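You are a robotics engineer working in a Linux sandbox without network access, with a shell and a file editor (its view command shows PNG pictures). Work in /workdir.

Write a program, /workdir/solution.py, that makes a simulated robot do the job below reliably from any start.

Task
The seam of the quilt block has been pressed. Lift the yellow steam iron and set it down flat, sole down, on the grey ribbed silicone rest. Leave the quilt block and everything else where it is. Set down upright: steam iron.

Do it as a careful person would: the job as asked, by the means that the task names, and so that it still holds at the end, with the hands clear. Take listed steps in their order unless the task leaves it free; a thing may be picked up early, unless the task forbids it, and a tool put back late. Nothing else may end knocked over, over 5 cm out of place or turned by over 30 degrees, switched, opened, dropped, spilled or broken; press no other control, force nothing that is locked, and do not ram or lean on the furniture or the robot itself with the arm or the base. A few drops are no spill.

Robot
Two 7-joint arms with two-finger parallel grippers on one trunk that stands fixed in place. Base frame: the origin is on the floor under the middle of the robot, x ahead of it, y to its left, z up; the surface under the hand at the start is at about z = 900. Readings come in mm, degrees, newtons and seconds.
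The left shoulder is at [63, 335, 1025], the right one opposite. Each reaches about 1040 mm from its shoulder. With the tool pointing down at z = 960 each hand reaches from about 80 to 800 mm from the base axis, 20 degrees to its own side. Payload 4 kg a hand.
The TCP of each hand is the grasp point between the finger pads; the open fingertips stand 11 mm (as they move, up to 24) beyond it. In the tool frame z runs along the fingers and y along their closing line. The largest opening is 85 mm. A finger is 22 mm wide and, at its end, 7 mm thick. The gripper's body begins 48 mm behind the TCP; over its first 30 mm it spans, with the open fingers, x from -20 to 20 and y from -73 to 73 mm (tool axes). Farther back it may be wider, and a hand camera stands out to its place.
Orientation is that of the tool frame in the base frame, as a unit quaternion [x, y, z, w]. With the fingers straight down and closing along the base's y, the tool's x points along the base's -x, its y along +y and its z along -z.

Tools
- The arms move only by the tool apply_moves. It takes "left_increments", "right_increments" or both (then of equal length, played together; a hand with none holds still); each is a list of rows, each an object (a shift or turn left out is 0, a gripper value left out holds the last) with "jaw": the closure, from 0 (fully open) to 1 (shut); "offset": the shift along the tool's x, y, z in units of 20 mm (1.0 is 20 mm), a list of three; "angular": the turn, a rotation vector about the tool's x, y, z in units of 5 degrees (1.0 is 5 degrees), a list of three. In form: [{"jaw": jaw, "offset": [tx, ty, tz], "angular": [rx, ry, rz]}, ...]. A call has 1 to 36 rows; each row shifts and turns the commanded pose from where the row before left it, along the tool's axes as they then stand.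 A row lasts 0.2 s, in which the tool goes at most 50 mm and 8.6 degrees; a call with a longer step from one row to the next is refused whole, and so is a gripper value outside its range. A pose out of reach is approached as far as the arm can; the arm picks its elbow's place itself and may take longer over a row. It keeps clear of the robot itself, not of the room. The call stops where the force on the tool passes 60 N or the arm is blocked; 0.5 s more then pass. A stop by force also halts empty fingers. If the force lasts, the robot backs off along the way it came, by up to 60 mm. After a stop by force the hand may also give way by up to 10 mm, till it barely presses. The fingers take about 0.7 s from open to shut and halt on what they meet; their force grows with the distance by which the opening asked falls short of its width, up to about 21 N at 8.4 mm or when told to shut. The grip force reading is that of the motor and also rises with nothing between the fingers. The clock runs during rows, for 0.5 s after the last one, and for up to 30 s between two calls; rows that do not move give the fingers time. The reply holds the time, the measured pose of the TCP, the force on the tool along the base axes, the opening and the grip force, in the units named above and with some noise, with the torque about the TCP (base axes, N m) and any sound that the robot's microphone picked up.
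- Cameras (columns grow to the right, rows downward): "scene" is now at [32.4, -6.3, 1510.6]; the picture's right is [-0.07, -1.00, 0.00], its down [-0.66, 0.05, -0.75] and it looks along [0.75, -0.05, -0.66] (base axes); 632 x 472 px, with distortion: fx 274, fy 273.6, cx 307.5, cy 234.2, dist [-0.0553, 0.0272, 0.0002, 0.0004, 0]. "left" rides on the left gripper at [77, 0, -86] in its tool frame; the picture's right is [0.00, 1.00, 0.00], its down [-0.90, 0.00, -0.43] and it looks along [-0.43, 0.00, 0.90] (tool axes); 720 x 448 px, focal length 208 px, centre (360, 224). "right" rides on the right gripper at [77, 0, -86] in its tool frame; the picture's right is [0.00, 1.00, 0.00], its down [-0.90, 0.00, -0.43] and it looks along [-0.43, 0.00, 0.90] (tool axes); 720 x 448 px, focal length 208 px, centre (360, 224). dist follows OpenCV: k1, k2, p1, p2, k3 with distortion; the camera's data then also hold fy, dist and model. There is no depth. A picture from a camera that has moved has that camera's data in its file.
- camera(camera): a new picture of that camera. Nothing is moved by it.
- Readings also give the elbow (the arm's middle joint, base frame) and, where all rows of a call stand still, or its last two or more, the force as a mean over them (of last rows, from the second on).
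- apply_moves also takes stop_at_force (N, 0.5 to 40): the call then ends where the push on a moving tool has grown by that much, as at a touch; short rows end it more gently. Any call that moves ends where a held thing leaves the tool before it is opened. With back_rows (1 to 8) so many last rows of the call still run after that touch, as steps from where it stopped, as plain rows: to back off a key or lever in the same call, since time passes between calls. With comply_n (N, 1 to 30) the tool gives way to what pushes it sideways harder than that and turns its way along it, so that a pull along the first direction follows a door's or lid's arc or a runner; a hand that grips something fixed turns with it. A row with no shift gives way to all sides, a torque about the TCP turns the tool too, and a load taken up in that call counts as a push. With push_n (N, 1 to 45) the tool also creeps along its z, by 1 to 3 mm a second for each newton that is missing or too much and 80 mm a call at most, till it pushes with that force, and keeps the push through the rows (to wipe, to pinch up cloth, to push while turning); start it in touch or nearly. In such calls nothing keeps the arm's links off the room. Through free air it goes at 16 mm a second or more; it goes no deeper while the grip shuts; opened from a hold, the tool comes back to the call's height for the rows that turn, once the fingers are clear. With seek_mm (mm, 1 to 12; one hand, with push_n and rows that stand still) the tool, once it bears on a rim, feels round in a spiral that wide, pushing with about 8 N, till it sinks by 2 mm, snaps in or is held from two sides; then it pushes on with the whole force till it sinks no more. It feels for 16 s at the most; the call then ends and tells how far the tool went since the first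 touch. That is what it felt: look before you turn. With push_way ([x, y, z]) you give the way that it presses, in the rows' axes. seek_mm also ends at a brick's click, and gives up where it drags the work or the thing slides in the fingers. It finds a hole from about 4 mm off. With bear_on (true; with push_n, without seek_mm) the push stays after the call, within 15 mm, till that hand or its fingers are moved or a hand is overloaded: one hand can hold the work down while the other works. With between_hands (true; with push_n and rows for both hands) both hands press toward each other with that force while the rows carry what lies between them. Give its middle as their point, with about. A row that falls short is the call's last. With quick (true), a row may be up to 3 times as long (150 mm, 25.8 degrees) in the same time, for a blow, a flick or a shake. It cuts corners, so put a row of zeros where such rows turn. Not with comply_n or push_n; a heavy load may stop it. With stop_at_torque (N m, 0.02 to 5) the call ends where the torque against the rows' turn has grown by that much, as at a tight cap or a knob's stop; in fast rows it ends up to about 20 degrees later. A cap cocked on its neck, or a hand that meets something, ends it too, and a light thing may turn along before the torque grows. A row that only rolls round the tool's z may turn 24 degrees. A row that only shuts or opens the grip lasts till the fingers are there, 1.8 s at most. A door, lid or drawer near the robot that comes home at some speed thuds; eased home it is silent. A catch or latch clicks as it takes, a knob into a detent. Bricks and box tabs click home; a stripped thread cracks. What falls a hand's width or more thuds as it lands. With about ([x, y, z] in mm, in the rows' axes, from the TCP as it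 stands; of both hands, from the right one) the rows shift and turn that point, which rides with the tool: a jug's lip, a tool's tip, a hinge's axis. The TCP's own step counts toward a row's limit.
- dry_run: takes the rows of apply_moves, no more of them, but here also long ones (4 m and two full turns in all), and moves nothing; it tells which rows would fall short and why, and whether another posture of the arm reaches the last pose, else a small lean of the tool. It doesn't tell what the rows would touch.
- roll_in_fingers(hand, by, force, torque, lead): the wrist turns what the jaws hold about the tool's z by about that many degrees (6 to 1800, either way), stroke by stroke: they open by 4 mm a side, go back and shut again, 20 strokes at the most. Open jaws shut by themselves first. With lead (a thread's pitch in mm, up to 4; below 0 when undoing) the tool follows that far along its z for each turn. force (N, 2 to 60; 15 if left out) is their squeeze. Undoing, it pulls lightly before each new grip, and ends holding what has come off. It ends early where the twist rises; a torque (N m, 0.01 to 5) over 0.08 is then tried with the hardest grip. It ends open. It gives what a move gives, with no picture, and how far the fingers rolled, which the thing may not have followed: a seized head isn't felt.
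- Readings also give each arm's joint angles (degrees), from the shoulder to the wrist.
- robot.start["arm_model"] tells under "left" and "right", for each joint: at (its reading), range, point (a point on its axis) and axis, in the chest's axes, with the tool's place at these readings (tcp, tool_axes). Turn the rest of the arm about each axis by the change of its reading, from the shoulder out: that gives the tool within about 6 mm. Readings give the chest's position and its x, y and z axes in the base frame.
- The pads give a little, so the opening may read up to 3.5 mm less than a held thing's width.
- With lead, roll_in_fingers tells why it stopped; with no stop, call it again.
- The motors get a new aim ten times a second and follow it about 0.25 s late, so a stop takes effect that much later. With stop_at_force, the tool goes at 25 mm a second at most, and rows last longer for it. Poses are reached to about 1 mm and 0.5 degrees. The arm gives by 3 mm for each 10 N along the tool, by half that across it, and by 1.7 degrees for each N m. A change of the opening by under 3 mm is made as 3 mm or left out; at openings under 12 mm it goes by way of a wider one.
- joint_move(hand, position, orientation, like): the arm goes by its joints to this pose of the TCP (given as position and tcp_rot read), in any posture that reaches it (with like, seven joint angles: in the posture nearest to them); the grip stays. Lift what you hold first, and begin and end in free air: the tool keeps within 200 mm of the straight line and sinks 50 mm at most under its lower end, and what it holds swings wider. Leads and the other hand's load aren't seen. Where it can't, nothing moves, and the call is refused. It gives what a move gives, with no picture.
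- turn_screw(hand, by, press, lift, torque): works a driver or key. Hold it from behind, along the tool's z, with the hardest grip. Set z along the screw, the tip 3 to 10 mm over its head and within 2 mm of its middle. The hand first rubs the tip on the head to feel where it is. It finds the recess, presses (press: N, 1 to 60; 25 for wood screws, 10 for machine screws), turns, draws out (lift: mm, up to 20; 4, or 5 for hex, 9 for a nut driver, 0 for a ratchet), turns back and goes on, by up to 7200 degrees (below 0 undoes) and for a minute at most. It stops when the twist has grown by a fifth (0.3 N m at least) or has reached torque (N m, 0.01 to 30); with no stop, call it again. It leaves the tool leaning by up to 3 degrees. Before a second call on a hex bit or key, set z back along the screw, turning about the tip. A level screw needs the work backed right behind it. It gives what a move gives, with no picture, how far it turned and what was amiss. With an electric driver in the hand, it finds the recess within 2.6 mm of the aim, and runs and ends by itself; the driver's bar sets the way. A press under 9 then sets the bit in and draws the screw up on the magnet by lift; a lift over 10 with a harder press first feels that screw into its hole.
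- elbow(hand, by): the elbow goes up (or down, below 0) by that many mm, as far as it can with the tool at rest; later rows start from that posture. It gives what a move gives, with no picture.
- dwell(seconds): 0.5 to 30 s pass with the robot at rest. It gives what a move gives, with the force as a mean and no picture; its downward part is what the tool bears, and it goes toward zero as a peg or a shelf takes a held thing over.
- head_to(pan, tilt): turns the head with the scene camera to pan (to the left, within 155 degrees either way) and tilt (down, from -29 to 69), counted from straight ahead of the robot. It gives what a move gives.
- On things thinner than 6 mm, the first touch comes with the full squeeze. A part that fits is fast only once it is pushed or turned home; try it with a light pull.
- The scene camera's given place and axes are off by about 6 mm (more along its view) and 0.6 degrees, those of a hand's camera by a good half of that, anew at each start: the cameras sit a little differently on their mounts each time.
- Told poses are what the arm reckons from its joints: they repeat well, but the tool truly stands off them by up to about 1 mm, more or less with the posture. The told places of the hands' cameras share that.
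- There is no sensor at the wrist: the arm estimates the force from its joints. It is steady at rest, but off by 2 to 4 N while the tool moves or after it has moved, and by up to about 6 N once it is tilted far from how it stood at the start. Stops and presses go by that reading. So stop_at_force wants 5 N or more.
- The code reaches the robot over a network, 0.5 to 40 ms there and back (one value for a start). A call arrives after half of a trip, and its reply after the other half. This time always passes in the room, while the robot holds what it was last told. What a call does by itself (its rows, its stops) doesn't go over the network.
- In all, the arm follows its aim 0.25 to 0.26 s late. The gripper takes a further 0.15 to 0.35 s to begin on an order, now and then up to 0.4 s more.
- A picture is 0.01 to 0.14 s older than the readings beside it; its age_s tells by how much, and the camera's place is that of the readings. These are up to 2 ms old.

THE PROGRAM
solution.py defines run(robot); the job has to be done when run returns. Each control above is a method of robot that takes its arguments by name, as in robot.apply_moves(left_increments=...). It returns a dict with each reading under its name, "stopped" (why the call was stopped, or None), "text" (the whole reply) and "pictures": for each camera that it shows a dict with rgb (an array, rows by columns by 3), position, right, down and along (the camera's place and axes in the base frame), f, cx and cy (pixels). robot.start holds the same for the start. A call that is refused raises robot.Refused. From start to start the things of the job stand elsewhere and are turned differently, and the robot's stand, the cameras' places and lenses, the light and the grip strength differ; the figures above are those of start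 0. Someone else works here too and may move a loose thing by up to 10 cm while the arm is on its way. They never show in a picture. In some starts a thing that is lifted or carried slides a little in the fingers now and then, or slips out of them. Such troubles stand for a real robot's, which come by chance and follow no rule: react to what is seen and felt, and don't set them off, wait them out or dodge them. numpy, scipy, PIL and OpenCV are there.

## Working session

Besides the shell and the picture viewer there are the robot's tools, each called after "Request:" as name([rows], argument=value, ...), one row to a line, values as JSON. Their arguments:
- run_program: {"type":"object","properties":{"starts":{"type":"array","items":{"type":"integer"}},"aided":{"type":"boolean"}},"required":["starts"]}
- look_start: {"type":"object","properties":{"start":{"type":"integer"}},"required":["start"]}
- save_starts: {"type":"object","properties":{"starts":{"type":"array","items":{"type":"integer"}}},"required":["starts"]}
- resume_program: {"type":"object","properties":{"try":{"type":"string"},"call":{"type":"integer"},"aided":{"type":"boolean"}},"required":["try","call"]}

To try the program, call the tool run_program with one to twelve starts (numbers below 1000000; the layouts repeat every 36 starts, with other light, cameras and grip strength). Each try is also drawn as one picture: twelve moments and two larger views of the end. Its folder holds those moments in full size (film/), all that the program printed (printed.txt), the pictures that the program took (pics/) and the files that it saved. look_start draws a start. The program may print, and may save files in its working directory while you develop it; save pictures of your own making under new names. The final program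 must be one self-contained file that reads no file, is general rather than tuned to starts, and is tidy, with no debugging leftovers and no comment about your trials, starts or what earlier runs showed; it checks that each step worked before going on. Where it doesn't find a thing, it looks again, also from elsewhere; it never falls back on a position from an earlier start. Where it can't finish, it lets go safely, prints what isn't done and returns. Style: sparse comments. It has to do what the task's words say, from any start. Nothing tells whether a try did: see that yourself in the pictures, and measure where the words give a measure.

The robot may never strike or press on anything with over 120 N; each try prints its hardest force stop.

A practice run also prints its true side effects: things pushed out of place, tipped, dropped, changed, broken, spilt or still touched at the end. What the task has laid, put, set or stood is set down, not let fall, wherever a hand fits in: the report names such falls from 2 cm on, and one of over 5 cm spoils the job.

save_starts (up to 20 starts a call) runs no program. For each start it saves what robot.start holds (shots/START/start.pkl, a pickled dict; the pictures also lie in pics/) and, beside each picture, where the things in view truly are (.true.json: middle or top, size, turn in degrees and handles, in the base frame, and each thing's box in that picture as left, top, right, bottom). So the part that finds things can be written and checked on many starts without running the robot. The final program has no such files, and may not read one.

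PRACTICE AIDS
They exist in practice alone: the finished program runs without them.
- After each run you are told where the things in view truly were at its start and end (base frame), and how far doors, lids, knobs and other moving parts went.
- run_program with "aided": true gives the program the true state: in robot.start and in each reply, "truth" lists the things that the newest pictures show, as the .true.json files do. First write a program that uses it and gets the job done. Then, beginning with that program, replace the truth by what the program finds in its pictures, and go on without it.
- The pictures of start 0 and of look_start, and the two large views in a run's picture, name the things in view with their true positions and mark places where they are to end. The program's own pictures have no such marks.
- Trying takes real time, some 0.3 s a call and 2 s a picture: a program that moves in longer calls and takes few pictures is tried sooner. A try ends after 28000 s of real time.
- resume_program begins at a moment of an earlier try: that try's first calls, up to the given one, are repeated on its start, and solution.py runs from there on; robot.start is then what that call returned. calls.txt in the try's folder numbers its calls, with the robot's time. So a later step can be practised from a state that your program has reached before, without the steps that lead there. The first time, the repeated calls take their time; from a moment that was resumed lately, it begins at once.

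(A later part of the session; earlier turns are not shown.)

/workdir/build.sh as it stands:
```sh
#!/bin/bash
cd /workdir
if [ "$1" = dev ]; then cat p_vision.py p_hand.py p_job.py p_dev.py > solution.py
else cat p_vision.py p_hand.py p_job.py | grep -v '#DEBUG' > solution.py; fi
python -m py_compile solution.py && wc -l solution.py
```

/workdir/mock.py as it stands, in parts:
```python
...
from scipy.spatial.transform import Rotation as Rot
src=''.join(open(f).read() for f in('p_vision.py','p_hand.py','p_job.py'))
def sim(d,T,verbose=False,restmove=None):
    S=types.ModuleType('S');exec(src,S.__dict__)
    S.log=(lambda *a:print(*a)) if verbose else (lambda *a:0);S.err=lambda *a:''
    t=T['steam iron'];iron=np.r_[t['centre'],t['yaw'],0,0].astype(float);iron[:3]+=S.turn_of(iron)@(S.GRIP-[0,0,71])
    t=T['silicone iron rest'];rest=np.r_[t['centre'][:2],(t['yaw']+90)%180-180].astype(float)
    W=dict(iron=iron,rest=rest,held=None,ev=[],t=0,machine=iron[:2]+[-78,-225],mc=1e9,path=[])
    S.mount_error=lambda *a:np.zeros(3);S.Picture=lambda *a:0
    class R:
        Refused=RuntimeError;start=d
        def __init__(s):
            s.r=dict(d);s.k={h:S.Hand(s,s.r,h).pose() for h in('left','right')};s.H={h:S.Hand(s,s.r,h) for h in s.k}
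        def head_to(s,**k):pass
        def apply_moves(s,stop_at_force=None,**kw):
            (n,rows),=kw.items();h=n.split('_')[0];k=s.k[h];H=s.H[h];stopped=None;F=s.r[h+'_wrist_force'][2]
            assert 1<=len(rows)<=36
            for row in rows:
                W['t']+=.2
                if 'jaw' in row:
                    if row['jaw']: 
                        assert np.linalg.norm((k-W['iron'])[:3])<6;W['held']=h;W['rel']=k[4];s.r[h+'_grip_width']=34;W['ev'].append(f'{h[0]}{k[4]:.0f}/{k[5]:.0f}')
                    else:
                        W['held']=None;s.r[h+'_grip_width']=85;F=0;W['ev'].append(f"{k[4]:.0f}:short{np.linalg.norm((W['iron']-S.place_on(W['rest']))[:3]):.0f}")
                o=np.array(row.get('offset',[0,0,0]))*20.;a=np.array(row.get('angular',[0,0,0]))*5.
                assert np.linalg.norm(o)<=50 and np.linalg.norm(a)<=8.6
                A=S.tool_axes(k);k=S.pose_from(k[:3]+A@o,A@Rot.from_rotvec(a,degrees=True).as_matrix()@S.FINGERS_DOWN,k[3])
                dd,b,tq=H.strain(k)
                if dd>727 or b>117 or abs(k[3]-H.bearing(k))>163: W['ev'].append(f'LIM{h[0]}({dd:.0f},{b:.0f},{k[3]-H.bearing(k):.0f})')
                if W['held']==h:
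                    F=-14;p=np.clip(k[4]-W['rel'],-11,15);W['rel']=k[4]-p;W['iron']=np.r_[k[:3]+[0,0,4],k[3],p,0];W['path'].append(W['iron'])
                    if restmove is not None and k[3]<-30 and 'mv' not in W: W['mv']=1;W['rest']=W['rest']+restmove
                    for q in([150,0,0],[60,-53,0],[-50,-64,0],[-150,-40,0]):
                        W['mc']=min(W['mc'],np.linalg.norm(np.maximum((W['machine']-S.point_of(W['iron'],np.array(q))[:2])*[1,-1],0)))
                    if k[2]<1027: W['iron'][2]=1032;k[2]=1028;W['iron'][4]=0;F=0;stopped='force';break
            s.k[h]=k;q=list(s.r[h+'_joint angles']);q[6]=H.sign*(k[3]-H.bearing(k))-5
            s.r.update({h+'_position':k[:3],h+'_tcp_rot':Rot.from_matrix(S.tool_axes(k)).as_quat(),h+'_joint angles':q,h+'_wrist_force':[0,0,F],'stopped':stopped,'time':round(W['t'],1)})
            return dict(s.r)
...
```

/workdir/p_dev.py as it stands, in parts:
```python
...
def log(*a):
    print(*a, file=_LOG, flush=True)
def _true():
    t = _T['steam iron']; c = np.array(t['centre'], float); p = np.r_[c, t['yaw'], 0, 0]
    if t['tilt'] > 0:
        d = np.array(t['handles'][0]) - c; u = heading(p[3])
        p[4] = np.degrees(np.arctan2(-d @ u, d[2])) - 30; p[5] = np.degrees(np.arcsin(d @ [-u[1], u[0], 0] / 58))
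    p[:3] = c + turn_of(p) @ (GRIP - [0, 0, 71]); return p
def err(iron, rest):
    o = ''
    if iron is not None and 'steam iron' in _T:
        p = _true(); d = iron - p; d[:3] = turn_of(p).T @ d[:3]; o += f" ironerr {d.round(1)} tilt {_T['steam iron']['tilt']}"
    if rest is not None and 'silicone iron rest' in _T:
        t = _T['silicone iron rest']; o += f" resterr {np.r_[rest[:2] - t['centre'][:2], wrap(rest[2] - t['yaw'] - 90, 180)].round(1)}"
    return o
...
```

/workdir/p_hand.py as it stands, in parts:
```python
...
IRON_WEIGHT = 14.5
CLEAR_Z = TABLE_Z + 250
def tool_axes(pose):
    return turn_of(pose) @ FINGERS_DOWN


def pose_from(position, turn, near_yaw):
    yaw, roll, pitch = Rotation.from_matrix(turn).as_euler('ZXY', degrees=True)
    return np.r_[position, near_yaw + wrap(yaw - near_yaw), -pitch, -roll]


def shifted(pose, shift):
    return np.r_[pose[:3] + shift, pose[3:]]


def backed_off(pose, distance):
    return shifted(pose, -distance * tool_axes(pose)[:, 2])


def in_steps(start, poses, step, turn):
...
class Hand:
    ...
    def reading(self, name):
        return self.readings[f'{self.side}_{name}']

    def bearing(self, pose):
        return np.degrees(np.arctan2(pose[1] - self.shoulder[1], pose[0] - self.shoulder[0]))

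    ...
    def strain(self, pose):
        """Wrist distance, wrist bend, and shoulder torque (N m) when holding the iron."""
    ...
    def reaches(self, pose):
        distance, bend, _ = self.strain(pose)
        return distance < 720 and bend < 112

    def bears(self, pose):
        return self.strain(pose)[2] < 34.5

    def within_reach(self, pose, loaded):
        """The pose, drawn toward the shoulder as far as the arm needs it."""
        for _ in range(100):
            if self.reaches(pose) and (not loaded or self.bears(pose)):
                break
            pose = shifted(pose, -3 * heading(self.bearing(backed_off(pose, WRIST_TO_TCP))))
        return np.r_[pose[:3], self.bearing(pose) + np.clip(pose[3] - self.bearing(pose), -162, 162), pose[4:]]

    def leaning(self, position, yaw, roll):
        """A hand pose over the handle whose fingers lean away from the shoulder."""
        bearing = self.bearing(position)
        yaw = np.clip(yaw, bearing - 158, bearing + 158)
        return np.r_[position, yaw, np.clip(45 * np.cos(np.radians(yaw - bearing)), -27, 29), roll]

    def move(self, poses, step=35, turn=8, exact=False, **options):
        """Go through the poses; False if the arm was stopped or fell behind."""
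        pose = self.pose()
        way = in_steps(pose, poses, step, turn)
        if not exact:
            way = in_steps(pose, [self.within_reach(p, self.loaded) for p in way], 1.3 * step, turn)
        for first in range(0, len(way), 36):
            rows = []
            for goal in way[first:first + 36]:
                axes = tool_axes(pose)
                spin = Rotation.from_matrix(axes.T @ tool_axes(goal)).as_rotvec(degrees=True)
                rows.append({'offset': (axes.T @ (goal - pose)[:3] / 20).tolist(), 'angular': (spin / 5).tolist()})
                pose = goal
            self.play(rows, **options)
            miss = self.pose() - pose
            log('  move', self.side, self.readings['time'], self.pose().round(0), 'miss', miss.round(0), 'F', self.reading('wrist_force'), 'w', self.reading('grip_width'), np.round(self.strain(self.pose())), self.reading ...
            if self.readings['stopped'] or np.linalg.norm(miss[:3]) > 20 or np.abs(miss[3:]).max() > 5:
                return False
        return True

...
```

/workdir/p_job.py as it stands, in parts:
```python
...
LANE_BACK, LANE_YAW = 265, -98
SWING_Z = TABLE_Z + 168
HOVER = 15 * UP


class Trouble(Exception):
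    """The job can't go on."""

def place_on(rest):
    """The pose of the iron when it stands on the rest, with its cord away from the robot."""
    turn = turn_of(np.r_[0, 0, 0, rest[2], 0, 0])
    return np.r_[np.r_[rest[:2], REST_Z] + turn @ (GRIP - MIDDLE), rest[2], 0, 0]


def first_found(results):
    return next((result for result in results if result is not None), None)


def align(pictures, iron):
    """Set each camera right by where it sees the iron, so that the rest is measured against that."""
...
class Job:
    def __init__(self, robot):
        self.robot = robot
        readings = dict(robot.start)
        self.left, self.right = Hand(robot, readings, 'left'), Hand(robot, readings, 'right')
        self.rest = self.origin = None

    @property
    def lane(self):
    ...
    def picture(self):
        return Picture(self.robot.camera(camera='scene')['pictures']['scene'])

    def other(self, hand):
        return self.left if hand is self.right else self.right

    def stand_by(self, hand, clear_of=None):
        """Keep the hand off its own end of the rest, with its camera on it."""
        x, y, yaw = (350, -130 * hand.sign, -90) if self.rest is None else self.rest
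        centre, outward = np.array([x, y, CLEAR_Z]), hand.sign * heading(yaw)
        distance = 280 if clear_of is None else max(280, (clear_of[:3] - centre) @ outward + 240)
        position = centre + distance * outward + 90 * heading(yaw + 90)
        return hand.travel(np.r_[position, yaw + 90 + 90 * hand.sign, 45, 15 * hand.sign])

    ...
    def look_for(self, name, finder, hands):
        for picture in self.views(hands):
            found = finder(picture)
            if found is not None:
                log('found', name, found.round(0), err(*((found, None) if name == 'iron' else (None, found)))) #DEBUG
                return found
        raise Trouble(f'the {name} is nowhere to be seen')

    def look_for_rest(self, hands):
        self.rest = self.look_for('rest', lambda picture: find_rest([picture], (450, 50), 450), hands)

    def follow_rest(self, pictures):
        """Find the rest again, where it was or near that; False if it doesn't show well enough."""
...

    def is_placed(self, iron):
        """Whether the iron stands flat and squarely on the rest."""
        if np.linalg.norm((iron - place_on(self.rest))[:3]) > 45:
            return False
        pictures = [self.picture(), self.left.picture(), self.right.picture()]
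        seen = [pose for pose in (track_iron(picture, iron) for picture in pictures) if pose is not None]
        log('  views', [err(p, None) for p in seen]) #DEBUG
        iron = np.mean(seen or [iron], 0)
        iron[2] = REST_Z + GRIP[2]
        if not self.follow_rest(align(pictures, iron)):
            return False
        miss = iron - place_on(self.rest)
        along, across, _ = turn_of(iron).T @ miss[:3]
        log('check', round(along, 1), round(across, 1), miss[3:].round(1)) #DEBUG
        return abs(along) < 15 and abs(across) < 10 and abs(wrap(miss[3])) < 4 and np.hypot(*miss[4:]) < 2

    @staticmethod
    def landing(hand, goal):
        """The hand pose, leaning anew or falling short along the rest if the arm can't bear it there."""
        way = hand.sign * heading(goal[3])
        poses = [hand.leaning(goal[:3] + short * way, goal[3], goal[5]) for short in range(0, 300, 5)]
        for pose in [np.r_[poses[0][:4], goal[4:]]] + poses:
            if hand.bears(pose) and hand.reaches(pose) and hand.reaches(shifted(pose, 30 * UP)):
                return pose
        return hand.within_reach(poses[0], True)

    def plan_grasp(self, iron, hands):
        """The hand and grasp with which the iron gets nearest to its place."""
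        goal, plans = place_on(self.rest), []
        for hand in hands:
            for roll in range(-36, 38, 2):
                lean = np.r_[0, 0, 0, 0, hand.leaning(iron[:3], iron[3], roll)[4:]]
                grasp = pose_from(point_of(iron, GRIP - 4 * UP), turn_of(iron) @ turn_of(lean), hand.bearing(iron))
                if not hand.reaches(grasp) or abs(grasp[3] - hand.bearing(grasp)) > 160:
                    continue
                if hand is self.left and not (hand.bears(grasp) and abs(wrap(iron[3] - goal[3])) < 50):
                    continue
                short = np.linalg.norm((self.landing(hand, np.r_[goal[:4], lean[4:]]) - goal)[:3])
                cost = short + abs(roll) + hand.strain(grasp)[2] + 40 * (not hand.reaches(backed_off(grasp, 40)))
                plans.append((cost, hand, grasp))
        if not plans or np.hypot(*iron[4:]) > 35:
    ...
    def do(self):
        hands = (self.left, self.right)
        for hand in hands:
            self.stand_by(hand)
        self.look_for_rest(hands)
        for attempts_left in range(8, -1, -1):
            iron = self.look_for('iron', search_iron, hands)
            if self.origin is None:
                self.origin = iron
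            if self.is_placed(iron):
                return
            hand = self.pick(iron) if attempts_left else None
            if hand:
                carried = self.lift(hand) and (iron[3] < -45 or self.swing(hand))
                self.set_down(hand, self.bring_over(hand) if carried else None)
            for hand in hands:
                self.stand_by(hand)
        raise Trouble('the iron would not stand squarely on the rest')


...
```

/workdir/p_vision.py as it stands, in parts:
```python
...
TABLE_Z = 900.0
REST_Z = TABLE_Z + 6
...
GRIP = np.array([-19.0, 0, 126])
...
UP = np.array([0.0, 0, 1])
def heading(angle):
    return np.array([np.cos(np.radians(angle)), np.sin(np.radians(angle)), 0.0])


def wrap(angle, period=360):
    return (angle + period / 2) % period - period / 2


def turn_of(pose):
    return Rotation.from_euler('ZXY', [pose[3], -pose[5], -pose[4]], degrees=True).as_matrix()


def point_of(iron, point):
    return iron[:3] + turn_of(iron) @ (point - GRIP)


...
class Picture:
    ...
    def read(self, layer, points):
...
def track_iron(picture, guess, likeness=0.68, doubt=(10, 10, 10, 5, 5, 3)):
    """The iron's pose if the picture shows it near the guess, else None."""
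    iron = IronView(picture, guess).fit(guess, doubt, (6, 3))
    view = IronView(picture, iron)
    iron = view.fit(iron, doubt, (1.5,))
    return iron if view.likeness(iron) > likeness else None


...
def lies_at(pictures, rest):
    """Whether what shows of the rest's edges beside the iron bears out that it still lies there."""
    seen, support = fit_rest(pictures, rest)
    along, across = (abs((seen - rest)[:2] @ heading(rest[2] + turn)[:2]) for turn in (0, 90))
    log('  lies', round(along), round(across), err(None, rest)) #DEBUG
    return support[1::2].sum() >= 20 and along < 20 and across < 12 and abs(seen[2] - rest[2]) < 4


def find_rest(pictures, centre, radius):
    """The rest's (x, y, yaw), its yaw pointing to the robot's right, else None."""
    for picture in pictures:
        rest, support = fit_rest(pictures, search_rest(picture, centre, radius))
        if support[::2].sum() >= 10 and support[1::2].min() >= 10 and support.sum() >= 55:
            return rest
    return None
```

```bash
cd /workdir && cp p_job.py p_job_v3.py && cp p_hand.py p_hand_v3.py && python - <<'E'
s=open('p_vision.py').read()
s=s.replace('''        if support[::2].sum() >= 10 and support[1::2].min() >= 10 and support.sum() >= 55:
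''','''        # A long side shows no edge where it is hidden or lies over the table's rim.
        if support[::2].sum() >= 10 and np.sort(support)[1] >= 10 and support.sum() >= 55:
''')
open('p_vision.py','w').write(s)

s=open('p_hand.py').read()
a=s.index("    def move(self")
s=s[:a]+'''    def relaxed(self, pose):
        """The pose with its fingers down, or leaning outward if it is far from the shoulder."""
        lean = np.clip((np.linalg.norm((pose[:3] - self.shoulder)[:2]) - 480) / 5, 0, 30)
        return np.r_[pose[:4], lean * heading(pose[3] - self.bearing(pose))[:2]]

    def move(self, poses, step=35, turn=8, exact=False, stretch=30, check=None, **options):
        """Go through the poses, so many steps at a time; False if the arm was stopped or fell behind."""
        way = in_steps(self.pose(), poses, step, turn)
        if not exact:
            way = in_steps(self.pose(), [self.within_reach(p, self.loaded) for p in way], 1.3 * step, turn)
        for first in range(0, len(way), stretch):
            rows, pose = [], self.pose()
            for goal in in_steps(pose, way[first:first + stretch], 45, 8.4):
                axes = tool_axes(pose)
                spin = Rotation.from_matrix(axes.T @ tool_axes(goal)).as_rotvec(degrees=True)
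                rows.append({'offset': (axes.T @ (goal - pose)[:3] / 20).tolist(), 'angular': (spin / 5).tolist()})
                pose = goal
            self.play(rows, **options)
            miss = self.pose() - pose
            log_move(self, miss, first + stretch >= len(way)) #DEBUG
            if self.readings['stopped'] or np.linalg.norm(miss[:3]) > 20 or np.abs(miss[3:]).max() > 5:
                return False
            if check:
                check()
        return True

    def play(self, rows, **options):
        self.readings.update(self.robot.apply_moves(**{f'{self.side}_increments': rows}, **options))

    def untwist(self):
        """Bring a shoulder that has wound itself over backward into its usual posture."""
        angles = self.reading('joint angles')
        if angles[1] < -10:
            try:
                self.readings.update(self.robot.joint_move(
                    hand=self.side, position=self.reading('position'), orientation=self.reading('tcp_rot'),
                    like=[0, 30, 0, 70, 0, 95, angles[6]]))
            except self.robot.Refused:
                log('  UNTWIST REFUSED') #DEBUG
                return
            log('  UNTWIST', np.round(angles), np.round(self.reading('joint angles'))) #DEBUG

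    def travel(self, goal):
        """Go to the goal with empty fingers, high and on the robot's side of the table."""
        goal = self.within_reach(goal, False)
        for _ in range(3):
            pose = self.pose()
            gap = np.abs(goal - pose)
            if gap.max() < 12:
                return True
            way = [goal]
            if gap[:3].max() > 90 or gap[3] > 30:
                ends = [np.r_[min(p[0], 540), p[1], max(p[2], CLEAR_Z), p[3:]] for p in (pose, goal)]
                between = [self.relaxed(p) for p in np.linspace(*ends, 2 + int(gap[3] // 40))[1:-1]]
                way = [np.r_[pose[:2], max(pose[2], CLEAR_Z - 30), pose[3:]], ends[0], *between, ends[1], goal]
            if self.move(way):
                return True
        return False

    def approach(self, goal):
        """Travel to a pose from which to grasp, in a posture that leaves the arm free to carry."""
        gap = np.abs(goal - self.pose())
        if gap[:3].max() < 90 and gap[3] < 30 and self.reading('joint angles')[1] > -10:
            return self.travel(goal)
        if not self.travel(self.relaxed(np.r_[min(goal[0], 540), goal[1], CLEAR_Z + 20, goal[3:]])):
            return False
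        self.untwist()
        return self.move([np.r_[goal[:2], max(goal[2], CLEAR_Z - 30), goal[3:]], goal])

    def grip(self):
        self.play([{'jaw': 1}, {}])
        self.loaded = True
        return self.holds()

    def holds(self):
        return self.loaded and 28 < self.reading('grip_width') < 42

    def set_down(self):
        """Lower what the fingers hold until its weight is borne, and let go."""
        if self.holds():
            pose = self.pose()
            self.move([np.r_[pose[:2], TABLE_Z + GRIP[2] - 35, pose[3:]]], step=3, exact=True, stop_at_force=14)
        self.release()

    def release(self):
        self.play([{'jaw': 0}, {}])
        self.loaded = False
        self.move([backed_off(self.pose(), 80)], step=15)
'''
open('p_hand.py','w').write(s)

s=open('p_job.py').read()
s=s.replace("SWING_Z = TABLE_Z + 168","SWING_Z = TABLE_Z + 185")
s=s.replace('''def place_on(rest):''','''class Interrupted(Exception):
    """The iron has to be put down and gripped anew."""


def place_on(rest):''')
a=s.index("    def is_placed(self")
s=s[:a]+'''    def is_placed(self, iron):
        """Whether the iron stands flat and squarely on the rest."""
        if np.linalg.norm((iron - place_on(self.rest))[:2]) > 45:
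            return False
        pictures = [self.picture(), self.left.picture(), self.right.picture()]
        seen = [pose for pose in (track_iron(picture, iron) for picture in pictures) if pose is not None]
        log('  views', [err(p, None) for p in seen]) #DEBUG
        iron = np.mean(seen or [iron], 0)
        iron[2] = REST_Z + GRIP[2]
        if not self.follow_rest(align(pictures, iron)):
            return False
        miss = iron - place_on(self.rest)
        along, across, _ = turn_of(iron).T @ miss[:3]
        log('check', round(along, 1), round(across, 1), miss[3:].round(1)) #DEBUG
        square = abs(along) < 15 and abs(across) < 10 and abs(wrap(miss[3])) < 4
        self.on_cord = square and np.hypot(*miss[4:]) > 1.6
        return square and not self.on_cord

    def landing(self, hand, goal):
        """The hand pose, leaning anew or falling short along the rest if the arm can't bear it there."""
        for short in range(0, 600, 5):
            position = goal[:3] + short * hand.sign * heading(goal[3])
            position[0] = min(position[0], max(goal[0], self.lane))
            pose = hand.leaning(position, goal[3], goal[5])
            for pose in [np.r_[pose[:4], goal[4:]]] * (short == 0) + [pose]:
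                if hand.bears(pose) and hand.reaches(pose) and hand.reaches(shifted(pose, 30 * UP)):
                    return pose
        return hand.leaning([self.lane - 60, hand.shoulder[1], goal[2]], LANE_YAW, 0)

    def plan_grasp(self, iron, hands):
        """The hand and grasp with which the iron gets nearest to its place."""
        goal, plans = place_on(self.rest), []
        for hand in hands:
            for roll in range(-36, 38, 2):
                lean = np.r_[0, 0, 0, 0, hand.leaning(iron[:3], iron[3], roll)[4:]]
                grasp = pose_from(point_of(iron, GRIP - 4 * UP), turn_of(iron) @ turn_of(lean), hand.bearing(iron))
                if not hand.reaches(grasp) or abs(grasp[3] - hand.bearing(grasp)) > 160:
                    continue
                if hand is self.left and not (hand.bears(grasp) and iron[1] > -60 and iron[3] < -20):
                    continue
                landing = self.landing(hand, np.r_[goal[:4], lean[4], 0])
                cost = np.linalg.norm((landing - goal)[:3]) + 8 * abs(landing[3] - goal[3]) + abs(roll)
                cost += hand.strain(grasp)[2] + 40 * (not hand.reaches(backed_off(grasp, 40)))
                plans.append((cost, hand, grasp))
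        if not plans or np.hypot(*iron[4:]) > 35:
            raise Trouble("the iron's handle is out of reach")
        return min(plans, key=lambda plan: plan[0])[1:]

    def sight(self, hand, iron, tolerance):
        """The iron's pose from close by, or None if it is no longer where it was."""
        for camera in (hand, self):
            seen = track_iron(camera.picture(), iron)
            log('  sight', camera is hand, None if seen is None else seen.round(0), err(seen, None)) #DEBUG
            if seen is not None:
                return seen if np.linalg.norm((seen - iron)[:2]) < tolerance else None
        return None

    def pick(self, iron):
        """Grip the handle; returns the hand that holds it, or None."""
        hand, grasp = self.plan_grasp(iron, (self.left, self.right))
        if not (self.stand_by(self.other(hand), iron) and hand.approach(backed_off(grasp, 100))):
            return None
        iron = self.sight(hand, iron, 45)
        if iron is None:
            return None
        if np.linalg.norm((iron - self.origin)[:2]) < 25:
            self.origin = iron
        _, grasp = self.plan_grasp(iron, (hand,))
        log('PICK', hand.side, grasp.round(0)) #DEBUG
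        if (hand.move([backed_off(grasp, 60)], step=15)
                and hand.move([grasp], step=10, exact=True, stop_at_force=15)
                and self.sight(hand, iron, 14) is not None and hand.grip()):
            return hand
        hand.release()
        return None

    def held_iron(self, hand):
        """The iron's pose in the fingers, where it may have swung or slid."""
        pose, scene, close = hand.pose(), self.picture(), hand.picture()
        guesses = [np.r_[pose[:3] + 4 * UP, pose[3], pitch, 0] for pitch in (0, -12, 12, -24, 24)]
        # The scene camera tells the angles best, the hand's camera the place.
        afar = first_found(track_iron(scene, guess, 0.8) for guess in guesses)
        if afar is None:
            iron = first_found(track_iron(close, guess) for guess in guesses)
        else:
            guesses = [np.r_[pose[:3] + 4 * UP, afar[3:]]]
            iron = track_iron(close, guesses[0], 0.6, (10, 10, 10, 0.01, 0.01, 0.01))
        log('  held', afar is not None, None if iron is None else (iron.round(0), (turn_of(iron).T @ (pose - iron)[:3]).round(0)), err(iron, None)) #DEBUG
        if iron is None or np.linalg.norm((iron - pose)[:3]) > 60:
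            return guesses[0]
        if (pose - iron)[:3] @ turn_of(iron)[:, 2] > MOST_SLIDE:
            raise Interrupted
        closing = tool_axes(pose)[:, 1]
        return shifted(iron, closing * (closing @ (pose - iron)[:3]))

    def check_hold(self, hand):
        """Feel for the iron's weight, and look at it if that is missing."""
        if not hand.holds():
            raise Interrupted
        if hand.reading('wrist_force')[2] > -0.6 * IRON_WEIGHT:
            log('  LIGHT', hand.reading('wrist_force'), hand.pose().round(0)) #DEBUG
            self.held_iron(hand)

    def carry(self, hand, poses):
        if not hand.move(poses, step=15, turn=5, stretch=4, check=lambda: self.check_hold(hand)):
            raise Interrupted

    def lift(self, hand):
        """Take the weight, draw the iron in to where the arm can bear it, and raise it."""
        start = shifted(hand.pose(), 10 * UP)
        near = start.copy()
        while not hand.bears(near) and near[0] > 300:
            near[0] -= 5
        raised = shifted(near, [-30 * (near[0] < start[0]), 0, 12])
        if not hand.move([start, near, raised], step=8, exact=True):
            raise Interrupted
        self.check_hold(hand)

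    def swing(self, hand):
        """Turn the iron into the lane, clear of what stands beside its old place, drawing the cord straight."""
        x, y, _, yaw = self.origin[:4]
        stages = [(190, 0, 0), (250, 50, 0.3), (280, 90, 0.58), (270, 140, 0.81), (LANE_BACK, 160, 1)]
        pose = hand.pose()
        way = [hand.leaning([x - back, y - aside, SWING_Z], yaw + share * (LANE_YAW - yaw), pose[5] * (1 - share))
               for back, aside, share in stages]
        way = [p for p in way if p[3] < pose[3] - 15 or p[0] < pose[0] - 30]
        self.carry(hand, [np.r_[pose[:2], SWING_Z, pose[3:]]] + way)

    def back_off(self, hand):
        """Carry the iron out to the lane, from where the rest can be seen; farther if the cord has to be drawn off it."""
        pose = hand.pose()
        aside = hand.leaning([self.lane, pose[1], pose[2]], LANE_YAW, pose[5])
        aside[4] = pose[4]
        back = hand.within_reach(shifted(aside, [0, -np.clip(pose[1] + 60, 0, 320) * self.on_cord, 0]), True)
        self.stand_by(self.other(hand), back)
        self.carry(hand, [aside, back])

    def hold_at(self, hand, iron, place):
        """The hand's pose that would put the iron, as it now sits in the fingers, in that place."""
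        pose, change = hand.pose(), turn_of(place) @ turn_of(iron).T
        return pose_from(place[:3] + change @ (pose - iron)[:3], change @ turn_of(pose), place[3])

    def level(self, hand, iron, lean):
        """Tip the hand till the handle has turned in the fingers to that lean; returns the iron's pose."""
        for _ in range(3):
            pose = hand.pose()
            wanting = lean - self.hold_at(hand, iron, np.r_[iron[:4], 0, 0])[4]
            log('  level', round(lean, 1), round(wanting, 1)) #DEBUG
            if abs(wanting) < 5:
                break
            # The iron tips along with the hand until its weight overcomes the pads' friction.
            lag = np.sign(wanting) * np.clip(np.sign(wanting) * iron[4], 12, 18)
            self.carry(hand, [np.r_[pose[:2], SWING_Z, pose[3], pitch, 0] for pitch in (pose[4], lean + lag)])
            iron = self.held_iron(hand)
        return iron

    def hover(self, hand, iron):
        """The hand's pose with the iron level over the rest, or as near to it as the arm allows."""
        goal = self.hold_at(hand, iron, place_on(self.rest))
        log('  aim', goal.round(0), 'short', np.linalg.norm((self.landing(hand, goal) - goal)[:2]).round(0)) #DEBUG
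        return shifted(np.r_[self.landing(hand, goal)[:4], goal[4:]], HOVER * UP)

    def cross(self, hand, iron):
        """Carry the iron, level and low, along the lane and over the rest."""
        lean = self.landing(hand, self.hold_at(hand, iron, place_on(self.rest)))[4]
        hover = self.hover(hand, self.level(hand, iron, lean))
        pose = hand.pose()
        self.stand_by(self.other(hand), pose)
        way = [np.r_[pose[:2], z, pose[3], hover[4:]] for z in (max(pose[2], hover[2]), hover[2])]
        way += [np.r_[self.lane, y, hover[2], LANE_YAW, hover[4:]] for y in (pose[1], hover[1] + 20)]
        self.carry(hand, way + [hover])
        self.stand_by(self.other(hand), hover)

    def bring_over(self, hand):
        """Carry the iron over the rest, wherever that now is."""
        observer, last_seen = self.other(hand), None
        for _ in range(4):
            self.back_off(hand)
            iron = self.held_iron(hand)
            if not self.follow_rest(align([self.picture(), observer.picture()], iron)):
                self.look_for_rest([observer])
                self.robot.head_to(pan=0, tilt=48)
            self.cross(hand, iron)
            iron = self.held_iron(hand)
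            unmoved = last_seen is not None and np.abs(last_seen - self.rest).max() < 12
            if unmoved or lies_at(align([self.picture(), observer.picture()], iron), self.rest):
                self.carry(hand, [self.hover(hand, iron)])
                return
            last_seen = self.rest
        raise Trouble('the rest does not stay in one place')

    def deliver(self, hand):
        """Take the iron as far toward the rest as this grip allows and put it down; returns its pose if seen."""
        try:
            self.lift(hand)
            if hand.pose()[3] > -45:
                self.swing(hand)
            self.bring_over(hand)
        except Interrupted:
            log('INTERRUPTED', hand.pose().round(0), hand.reading('grip_width')) #DEBUG
            pass
        finally:
            pose = hand.pose()
            hand.set_down()
        return self.sight(hand, np.r_[pose[:2], REST_Z + GRIP[2] + 8, pose[3], 0, 0], 80)

    def do(self):
        hands, iron = (self.left, self.right), None
        for attempts_left in range(14, -1, -1):
            if iron is None or np.linalg.norm((iron - place_on(self.rest))[:2]) < 30:
                for hand in hands:
                    self.stand_by(hand, None if iron is None else iron)
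                if self.rest is None:
                    self.look_for_rest(hands)
                iron = self.look_for('iron', search_iron, hands)
                if self.origin is None:
                    self.origin = iron
                if self.is_placed(iron):
                    return
            hand = self.pick(iron) if attempts_left else None
            iron = self.deliver(hand) if hand else None
        raise Trouble('the iron would not stand flat and squarely on the rest')


def run(robot):
    try:
        Job(robot).do()
        print('The iron stands flat on its rest.')
    except (Trouble, robot.Refused) as reason:
        print(f'Not done: the iron is not confirmed to stand on its rest, because {reason}.')
'''
s=s.replace("HOVER = 15 * UP\n","HOVER, MOST_SLIDE = 15, 14\n")
s=s.replace("self.rest = self.origin = None\n","self.rest = self.origin = None\n        self.on_cord = False\n")
s=s.replace("self.stand_by(hand, None if iron is None else iron)","self.stand_by(hand)")
open('p_job.py','w').write(s)

s=open('p_dev.py').read()
s=s.replace("def _true():",'''def log_move(h, miss, last):
    r = h.readings; bad = np.abs(miss).max() > 6 or r['stopped']
    if last or bad:
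        why = [l for l in r['text'].split('\\n') if 'reach' in l]
        log('  move', h.side, r['time'], h.pose().round(0), ('miss ' + str(miss.round(0))) * bool(bad), 'F', h.reading('wrist_force'), 'w', h.reading('grip_width'), 'q', np.round(h.reading('joint angles')[:3]), r['stopped'] or '', *why)
def _true():''')
open('p_dev.py','w').write(s)
s=open('mock.py').read()
s=s.replace("S.err=lambda *a:''","S.err=lambda *a:'';S.log_move=lambda h,m,l:l and S.log('  move',h.side,h.pose().round(0),np.round(h.strain(h.pose())))")
s=s.replace("q[6]=H.sign","q[1]=20;q[6]=H.sign")
open('mock.py','w').write(s)
E
python mock.py | cut -c1-140; ./build.sh dev
```

```text
0 [493.  36. -83.] 49 machine 74 r29/24 -1:short0 OK
1 [395.  35. -82.] 47 machine 74 r29/6 3:short0 OK
2 [361.  33. -99.] 45 machine 74 r29/-0 3:short0 OK
3 [ 420.   32. -105.] 46 machine 76 r29/8 -1:short0 OK
4 [410.  30. -98.] 46 machine 82 r29/12 -5:short0 OK
5 [ 388. -177.  -89.] 50 machine 74 LIMr(558,93,-170) r29/6 3:short0 OK
6 [418. 181. -63.] 53 machine 74 r29/8 -24:short0 OK
7 [389. 142. -88.] 49 machine 74 r29/6 3:short0 OK
8 [418. 327. -98.] 71 machine 74 r29/24 -28:short75 l1/-0 1:short0 OK
9 [380. 218. -94.] 52 machine 76 r29/10 -28:short0 OK
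10 [419. 250. -74.] 67 machine 76 r29/8 -28:short20 l21/-0 21:short0 OK
11 [473.  65. -73.] 49 machine 74 r29/24 -1:short0 OK
12 [398.  97. -87.] 46 machine 78 r29/-0 -2:short0 OK
13 [410. 214. -71.] 52 machine 76 r29/8 -28:short0 OK
14 [ 436.   37. -103.] 49 machine 74 r29/24 -1:short0 OK
15 [449.  26. -74.] 49 machine 74 r29/24 -1:short0 OK
16 [398. -47. -88.] 46 machine 74 r29/8 3:short0 OK
17 [407.  71. -55.] 49 machine 74 r29/8 3:short0 OK
18 [ 462.  257. -100.] 65 machine 76 r29/10 -28:short35 l1/-0 1:short0 OK
19 [ 443.  267. -116.] 73 machine 74 r29/24 -28:short35 l-0/-0 -0:short0 OK
20 [430.  92. -70.] 49 machine 74 r29/6 3:short0 OK
21 [ 475.  211. -103.] 53 machine 74 r29/24 -28:short0 OK
22 [469. 108. -89.] 48 machine 76 r29/10 -1:short0 OK
23 [ 390. -138.  -86.] 45 machine 74 r29/6 3:short0 OK
24 [ 385. -123.  -89.] 46 machine 74 r29/6 4:short0 OK
25 [ 347.  210. -111.] 65 machine 78 r29/-0 -28:short0 l10/-0 10:short0 OK
26 [376. 259. -79.] 51 machine 86 r29/-0 -28:short0 OK
27 [450. 157. -99.] 51 machine 74 r29/8 -28:short0 OK
28 [401.  96. -62.] 49 machine 76 r29/8 -1:short0 OK
29 [ 367. -123.  -90.] 43 machine 78 r29/-0 -2:short0 OK
30 [ 364.  221. -112.] 65 machine 78 r29/-0 -28:short0 l7/-0 7:short0 OK
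31 [355. 145. -53.] 49 machine 74 r29/0 3:short0 OK
32 [394.  86. -82.] 46 machine 74 r29/-0 3:short0 OK
33 [411. 211. -84.] 52 machine 74 r29/6 -28:short0 OK
34 [ 484.  195. -101.] 52 machine 80 r29/28 -28:short0 OK
35 [441. 184. -75.] 53 machine 74 r29/24 -28:short0 OK
854 solution.py
```

```bash
cd /workdir; ls; wc -l p_*.py solution.py; cat build.sh; cat lg.sh
```

```text
__pycache__
body.py
body_scan.py
build.sh
crop.py
data.py
ends.py
ends2.py
kin.py
learn.py
lg.sh
lib.py
m1.py
m2.py
m3.py
m4.py
mock.py
mont.py
mot.py
mount.npy
opt.py
opt2.py
p_dev.py
p_exp.py
p_hand.py
p_hand_v3.py
p_job.py
p_job_v1.py
p_job_v2.py
p_job_v3.py
p_vision.py
p_vision_v1.py
parts.pkl
parts_new.pkl
pics
rect.py
runs
sheet.py
shots
showpk.py
solution.py
start0
t1.py
t10.py
t2.py
t3.py
t4.py
t5.py
t6.py
t7.py
t8.py
t9.py
tab.py
torque.py
vis.py
    38 p_dev.py
    21 p_exp.py
   183 p_hand.py
   144 p_hand_v3.py
   323 p_job.py
   254 p_job_v1.py
   289 p_job_v2.py
   291 p_job_v3.py
   310 p_vision.py
   254 p_vision_v1.py
   854 solution.py
  2961 total
#!/bin/bash
cd /workdir
if [ "$1" = dev ]; then cat p_vision.py p_hand.py p_job.py p_dev.py > solution.py
else cat p_vision.py p_hand.py p_job.py | grep -v '#DEBUG' > solution.py; fi
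python -m py_compile solution.py && wc -l solution.py
#!/bin/bash
# compact log: lg.sh run [from] [to]
sed -E 's/ miss \[[-0. 1]*\]//; s/ +/ /g; s/\[ /[/g; s/\.( |\])/\1/g; s/\(right hand\).*//; s/\(left hand\).*//' runs/$1/log.txt | awk '/^ \[[0-9]/{printf "%s",$0;next}{print}' | cut -c1-190 | sed -n "${2:-1},${3:-999}p"
```

```bash
cd /workdir; cat p_job.py
```

```text
# The iron travels low along a lane in front of where it stood, and crosses to the rest from there.
# Its cord then trails behind the rest instead of curling under the sole.
LANE_BACK, LANE_YAW = 265, -98
SWING_Z = TABLE_Z + 185
HOVER, MOST_SLIDE = 15, 14


class Trouble(Exception):
    """The job can't go on."""


class Interrupted(Exception):
    """The iron has to be put down and gripped anew."""


def place_on(rest):
    """The pose of the iron when it stands on the rest, with its cord away from the robot."""
    turn = turn_of(np.r_[0, 0, 0, rest[2], 0, 0])
    return np.r_[np.r_[rest[:2], REST_Z] + turn @ (GRIP - MIDDLE), rest[2], 0, 0]


def first_found(results):
    return next((result for result in results if result is not None), None)


def align(pictures, iron):
    """Set each camera right by where it sees the iron, so that the rest is measured against that."""
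    for picture in pictures:
        seen = track_iron(picture, iron)
        log('   align', None if seen is None else (seen - iron).round(1)) #DEBUG
        if seen is not None and np.linalg.norm((seen - iron)[:3]) < 35:
            picture.eye, picture.error = picture.eye + (iron - seen)[:3], (5.0, 1.5)
    return pictures


class Job:
    def __init__(self, robot):
        self.robot = robot
        readings = dict(robot.start)
        self.left, self.right = Hand(robot, readings, 'left'), Hand(robot, readings, 'right')
        self.rest = self.origin = None
        self.on_cord = False

    @property
    def lane(self):
        return self.origin[0] - LANE_BACK

    def picture(self):
        return Picture(self.robot.camera(camera='scene')['pictures']['scene'])

    def other(self, hand):
        return self.left if hand is self.right else self.right

    def stand_by(self, hand, clear_of=None):
        """Keep the hand off its own end of the rest, with its camera on it."""
        x, y, yaw = (350, -130 * hand.sign, -90) if self.rest is None else self.rest
        centre, outward = np.array([x, y, CLEAR_Z]), hand.sign * heading(yaw)
        distance = 280 if clear_of is None else max(280, (clear_of[:3] - centre) @ outward + 240)
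        position = centre + distance * outward + 90 * heading(yaw + 90)
        return hand.travel(np.r_[position, yaw + 90 + 90 * hand.sign, 45, 15 * hand.sign])

    def views(self, hands):
        """Pictures of the table, from more and more places."""
        for pan, tilt in ((0, 48), (-25, 42), (25, 42), (0, 60)):
            self.robot.head_to(pan=pan, tilt=tilt)
            yield self.picture()
        self.robot.head_to(pan=0, tilt=48)
        for hand in hands:
            yield hand.picture()

    def look_for(self, name, finder, hands):
        for picture in self.views(hands):
            found = finder(picture)
            if found is not None:
                log('found', name, found.round(0), err(*((found, None) if name == 'iron' else (None, found)))) #DEBUG
                return found
        raise Trouble(f'the {name} is nowhere to be seen')

    def look_for_rest(self, hands):
        self.rest = self.look_for('rest', lambda picture: find_rest([picture], (450, 50), 450), hands)

    def follow_rest(self, pictures):
        """Find the rest again, where it was or near that; False if it doesn't show well enough."""
        rest = track_rest(pictures, self.rest)
        if rest is None:
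            rest = find_rest(pictures, self.rest, 140)
        log('  rest', None if rest is None else rest.round(0), err(None, rest)) #DEBUG
        if rest is not None:
            self.rest = rest
        return rest is not None

    def is_placed(self, iron):
        """Whether the iron stands flat and squarely on the rest."""
        if np.linalg.norm((iron - place_on(self.rest))[:2]) > 45:
            return False
        pictures = [self.picture(), self.left.picture(), self.right.picture()]
        seen = [pose for pose in (track_iron(picture, iron) for picture in pictures) if pose is not None]
        log('  views', [err(p, None) for p in seen]) #DEBUG
        iron = np.mean(seen or [iron], 0)
        iron[2] = REST_Z + GRIP[2]
        if not self.follow_rest(align(pictures, iron)):
            return False
        miss = iron - place_on(self.rest)
        along, across, _ = turn_of(iron).T @ miss[:3]
        log('check', round(along, 1), round(across, 1), miss[3:].round(1)) #DEBUG
        square = abs(along) < 15 and abs(across) < 10 and abs(wrap(miss[3])) < 4
        self.on_cord = square and np.hypot(*miss[4:]) > 1.6
        return square and not self.on_cord

    def landing(self, hand, goal):
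        """The hand pose, leaning anew or falling short along the rest if the arm can't bear it there."""
        for short in range(0, 600, 5):
            position = goal[:3] + short * hand.sign * heading(goal[3])
            position[0] = min(position[0], max(goal[0], self.lane))
            pose = hand.leaning(position, goal[3], goal[5])
            for pose in [np.r_[pose[:4], goal[4:]]] * (short == 0) + [pose]:
                if hand.bears(pose) and hand.reaches(pose) and hand.reaches(shifted(pose, 30 * UP)):
                    return pose
        return hand.leaning([self.lane - 60, hand.shoulder[1], goal[2]], LANE_YAW, 0)

    def plan_grasp(self, iron, hands):
        """The hand and grasp with which the iron gets nearest to its place."""
        goal, plans = place_on(self.rest), []
        for hand in hands:
            for roll in range(-36, 38, 2):
                lean = np.r_[0, 0, 0, 0, hand.leaning(iron[:3], iron[3], roll)[4:]]
                grasp = pose_from(point_of(iron, GRIP - 4 * UP), turn_of(iron) @ turn_of(lean), hand.bearing(iron))
                if not hand.reaches(grasp) or abs(grasp[3] - hand.bearing(grasp)) > 160:
                    continue
                if hand is self.left and not (hand.bears(grasp) and iron[1] > -60 and iron[3] < -20):
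                    continue
                landing = self.landing(hand, np.r_[goal[:4], lean[4], 0])
                cost = np.linalg.norm((landing - goal)[:3]) + 8 * abs(landing[3] - goal[3]) + abs(roll)
                cost += hand.strain(grasp)[2] + 40 * (not hand.reaches(backed_off(grasp, 40)))
                plans.append((cost, hand, grasp))
        if not plans or np.hypot(*iron[4:]) > 35:
            raise Trouble("the iron's handle is out of reach")
        return min(plans, key=lambda plan: plan[0])[1:]

    def sight(self, hand, iron, tolerance):
        """The iron's pose from close by, or None if it is no longer where it was."""
        for camera in (hand, self):
            seen = track_iron(camera.picture(), iron)
            log('  sight', camera is hand, None if seen is None else seen.round(0), err(seen, None)) #DEBUG
            if seen is not None:
                return seen if np.linalg.norm((seen - iron)[:2]) < tolerance else None
        return None

    def pick(self, iron):
        """Grip the handle; returns the hand that holds it, or None."""
        hand, grasp = self.plan_grasp(iron, (self.left, self.right))
        if not (self.stand_by(self.other(hand), iron) and hand.approach(backed_off(grasp, 100))):
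            return None
        iron = self.sight(hand, iron, 45)
        if iron is None:
            return None
        if np.linalg.norm((iron - self.origin)[:2]) < 25:
            self.origin = iron
        _, grasp = self.plan_grasp(iron, (hand,))
        log('PICK', hand.side, grasp.round(0)) #DEBUG
        if (hand.move([backed_off(grasp, 60)], step=15)
                and hand.move([grasp], step=10, exact=True, stop_at_force=15)
                and self.sight(hand, iron, 14) is not None and hand.grip()):
            return hand
        hand.release()
        return None

    def held_iron(self, hand):
        """The iron's pose in the fingers, where it may have swung or slid."""
        pose, scene, close = hand.pose(), self.picture(), hand.picture()
        guesses = [np.r_[pose[:3] + 4 * UP, pose[3], pitch, 0] for pitch in (0, -12, 12, -24, 24)]
        # The scene camera tells the angles best, the hand's camera the place.
        afar = first_found(track_iron(scene, guess, 0.8) for guess in guesses)
        if afar is None:
            iron = first_found(track_iron(close, guess) for guess in guesses)
        else:
            guesses = [np.r_[pose[:3] + 4 * UP, afar[3:]]]
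            iron = track_iron(close, guesses[0], 0.6, (10, 10, 10, 0.01, 0.01, 0.01))
        log('  held', afar is not None, None if iron is None else (iron.round(0), (turn_of(iron).T @ (pose - iron)[:3]).round(0)), err(iron, None)) #DEBUG
        if iron is None or np.linalg.norm((iron - pose)[:3]) > 60:
            return guesses[0]
        if (pose - iron)[:3] @ turn_of(iron)[:, 2] > MOST_SLIDE:
            raise Interrupted
        closing = tool_axes(pose)[:, 1]
        return shifted(iron, closing * (closing @ (pose - iron)[:3]))

    def check_hold(self, hand):
        """Feel for the iron's weight, and look at it if that is missing."""
        if not hand.holds():
            raise Interrupted
        if hand.reading('wrist_force')[2] > -0.6 * IRON_WEIGHT:
            log('  LIGHT', hand.reading('wrist_force'), hand.pose().round(0)) #DEBUG
            self.held_iron(hand)

    def carry(self, hand, poses):
        if not hand.move(poses, step=15, turn=5, stretch=4, check=lambda: self.check_hold(hand)):
            raise Interrupted

    def lift(self, hand):
        """Take the weight, draw the iron in to where the arm can bear it, and raise it."""
        start = shifted(hand.pose(), 10 * UP)
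        near = start.copy()
        while not hand.bears(near) and near[0] > 300:
            near[0] -= 5
        raised = shifted(near, [-30 * (near[0] < start[0]), 0, 12])
        if not hand.move([start, near, raised], step=8, exact=True):
            raise Interrupted
        self.check_hold(hand)

    def swing(self, hand):
        """Turn the iron into the lane, clear of what stands beside its old place, drawing the cord straight."""
        x, y, _, yaw = self.origin[:4]
        stages = [(190, 0, 0), (250, 50, 0.3), (280, 90, 0.58), (270, 140, 0.81), (LANE_BACK, 160, 1)]
        pose = hand.pose()
        way = [hand.leaning([x - back, y - aside, SWING_Z], yaw + share * (LANE_YAW - yaw), pose[5] * (1 - share))
               for back, aside, share in stages]
        way = [p for p in way if p[3] < pose[3] - 15 or p[0] < pose[0] - 30]
        self.carry(hand, [np.r_[pose[:2], SWING_Z, pose[3:]]] + way)

    def back_off(self, hand):
        """Carry the iron out to the lane, from where the rest can be seen; farther if the cord has to be drawn off it."""
        pose = hand.pose()
        aside = hand.leaning([self.lane, pose[1], pose[2]], LANE_YAW, pose[5])
        aside[4] = pose[4]
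        back = hand.within_reach(shifted(aside, [0, -np.clip(pose[1] + 60, 0, 320) * self.on_cord, 0]), True)
        self.stand_by(self.other(hand), back)
        self.carry(hand, [aside, back])

    def hold_at(self, hand, iron, place):
        """The hand's pose that would put the iron, as it now sits in the fingers, in that place."""
        pose, change = hand.pose(), turn_of(place) @ turn_of(iron).T
        return pose_from(place[:3] + change @ (pose - iron)[:3], change @ turn_of(pose), place[3])

    def level(self, hand, iron, lean):
        """Tip the hand till the handle has turned in the fingers to that lean; returns the iron's pose."""
        for _ in range(3):
            pose = hand.pose()
            wanting = lean - self.hold_at(hand, iron, np.r_[iron[:4], 0, 0])[4]
            log('  level', round(lean, 1), round(wanting, 1)) #DEBUG
            if abs(wanting) < 5:
                break
            # The iron tips along with the hand until its weight overcomes the pads' friction.
            lag = np.sign(wanting) * np.clip(np.sign(wanting) * iron[4], 12, 18)
            self.carry(hand, [np.r_[pose[:2], SWING_Z, pose[3], pitch, 0] for pitch in (pose[4], lean + lag)])
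            iron = self.held_iron(hand)
        return iron

    def hover(self, hand, iron):
        """The hand's pose with the iron level over the rest, or as near to it as the arm allows."""
        goal = self.hold_at(hand, iron, place_on(self.rest))
        log('  aim', goal.round(0), 'short', np.linalg.norm((self.landing(hand, goal) - goal)[:2]).round(0)) #DEBUG
        return shifted(np.r_[self.landing(hand, goal)[:4], goal[4:]], HOVER * UP)

    def cross(self, hand, iron):
        """Carry the iron, level and low, along the lane and over the rest."""
        lean = self.landing(hand, self.hold_at(hand, iron, place_on(self.rest)))[4]
        hover = self.hover(hand, self.level(hand, iron, lean))
        pose = hand.pose()
        self.stand_by(self.other(hand), pose)
        way = [np.r_[pose[:2], z, pose[3], hover[4:]] for z in (max(pose[2], hover[2]), hover[2])]
        way += [np.r_[self.lane, y, hover[2], LANE_YAW, hover[4:]] for y in (pose[1], hover[1] + 20)]
        self.carry(hand, way + [hover])
        self.stand_by(self.other(hand), hover)

    def bring_over(self, hand):
        """Carry the iron over the rest, wherever that now is."""
        observer, last_seen = self.other(hand), None
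        for _ in range(4):
            self.back_off(hand)
            iron = self.held_iron(hand)
            if not self.follow_rest(align([self.picture(), observer.picture()], iron)):
                self.look_for_rest([observer])
                self.robot.head_to(pan=0, tilt=48)
            self.cross(hand, iron)
            iron = self.held_iron(hand)
            unmoved = last_seen is not None and np.abs(last_seen - self.rest).max() < 12
            if unmoved or lies_at(align([self.picture(), observer.picture()], iron), self.rest):
                self.carry(hand, [self.hover(hand, iron)])
                return
            last_seen = self.rest
        raise Trouble('the rest does not stay in one place')

    def deliver(self, hand):
        """Take the iron as far toward the rest as this grip allows and put it down; returns its pose if seen."""
        try:
            self.lift(hand)
            if hand.pose()[3] > -45:
                self.swing(hand)
            self.bring_over(hand)
        except Interrupted:
            log('INTERRUPTED', hand.pose().round(0), hand.reading('grip_width')) #DEBUG
            pass
        finally:
            pose = hand.pose()
            hand.set_down()
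        return self.sight(hand, np.r_[pose[:2], REST_Z + GRIP[2] + 8, pose[3], 0, 0], 80)

    def do(self):
        hands, iron = (self.left, self.right), None
        for attempts_left in range(14, -1, -1):
            if iron is None or np.linalg.norm((iron - place_on(self.rest))[:2]) < 30:
                for hand in hands:
                    self.stand_by(hand)
                if self.rest is None:
                    self.look_for_rest(hands)
                iron = self.look_for('iron', search_iron, hands)
                if self.origin is None:
                    self.origin = iron
                if self.is_placed(iron):
                    return
            hand = self.pick(iron) if attempts_left else None
            iron = self.deliver(hand) if hand else None
        raise Trouble('the iron would not stand flat and squarely on the rest')


def run(robot):
    try:
        Job(robot).do()
        print('The iron stands flat on its rest.')
    except (Trouble, robot.Refused) as reason:
        print(f'Not done: the iron is not confirmed to stand on its rest, because {reason}.')
```

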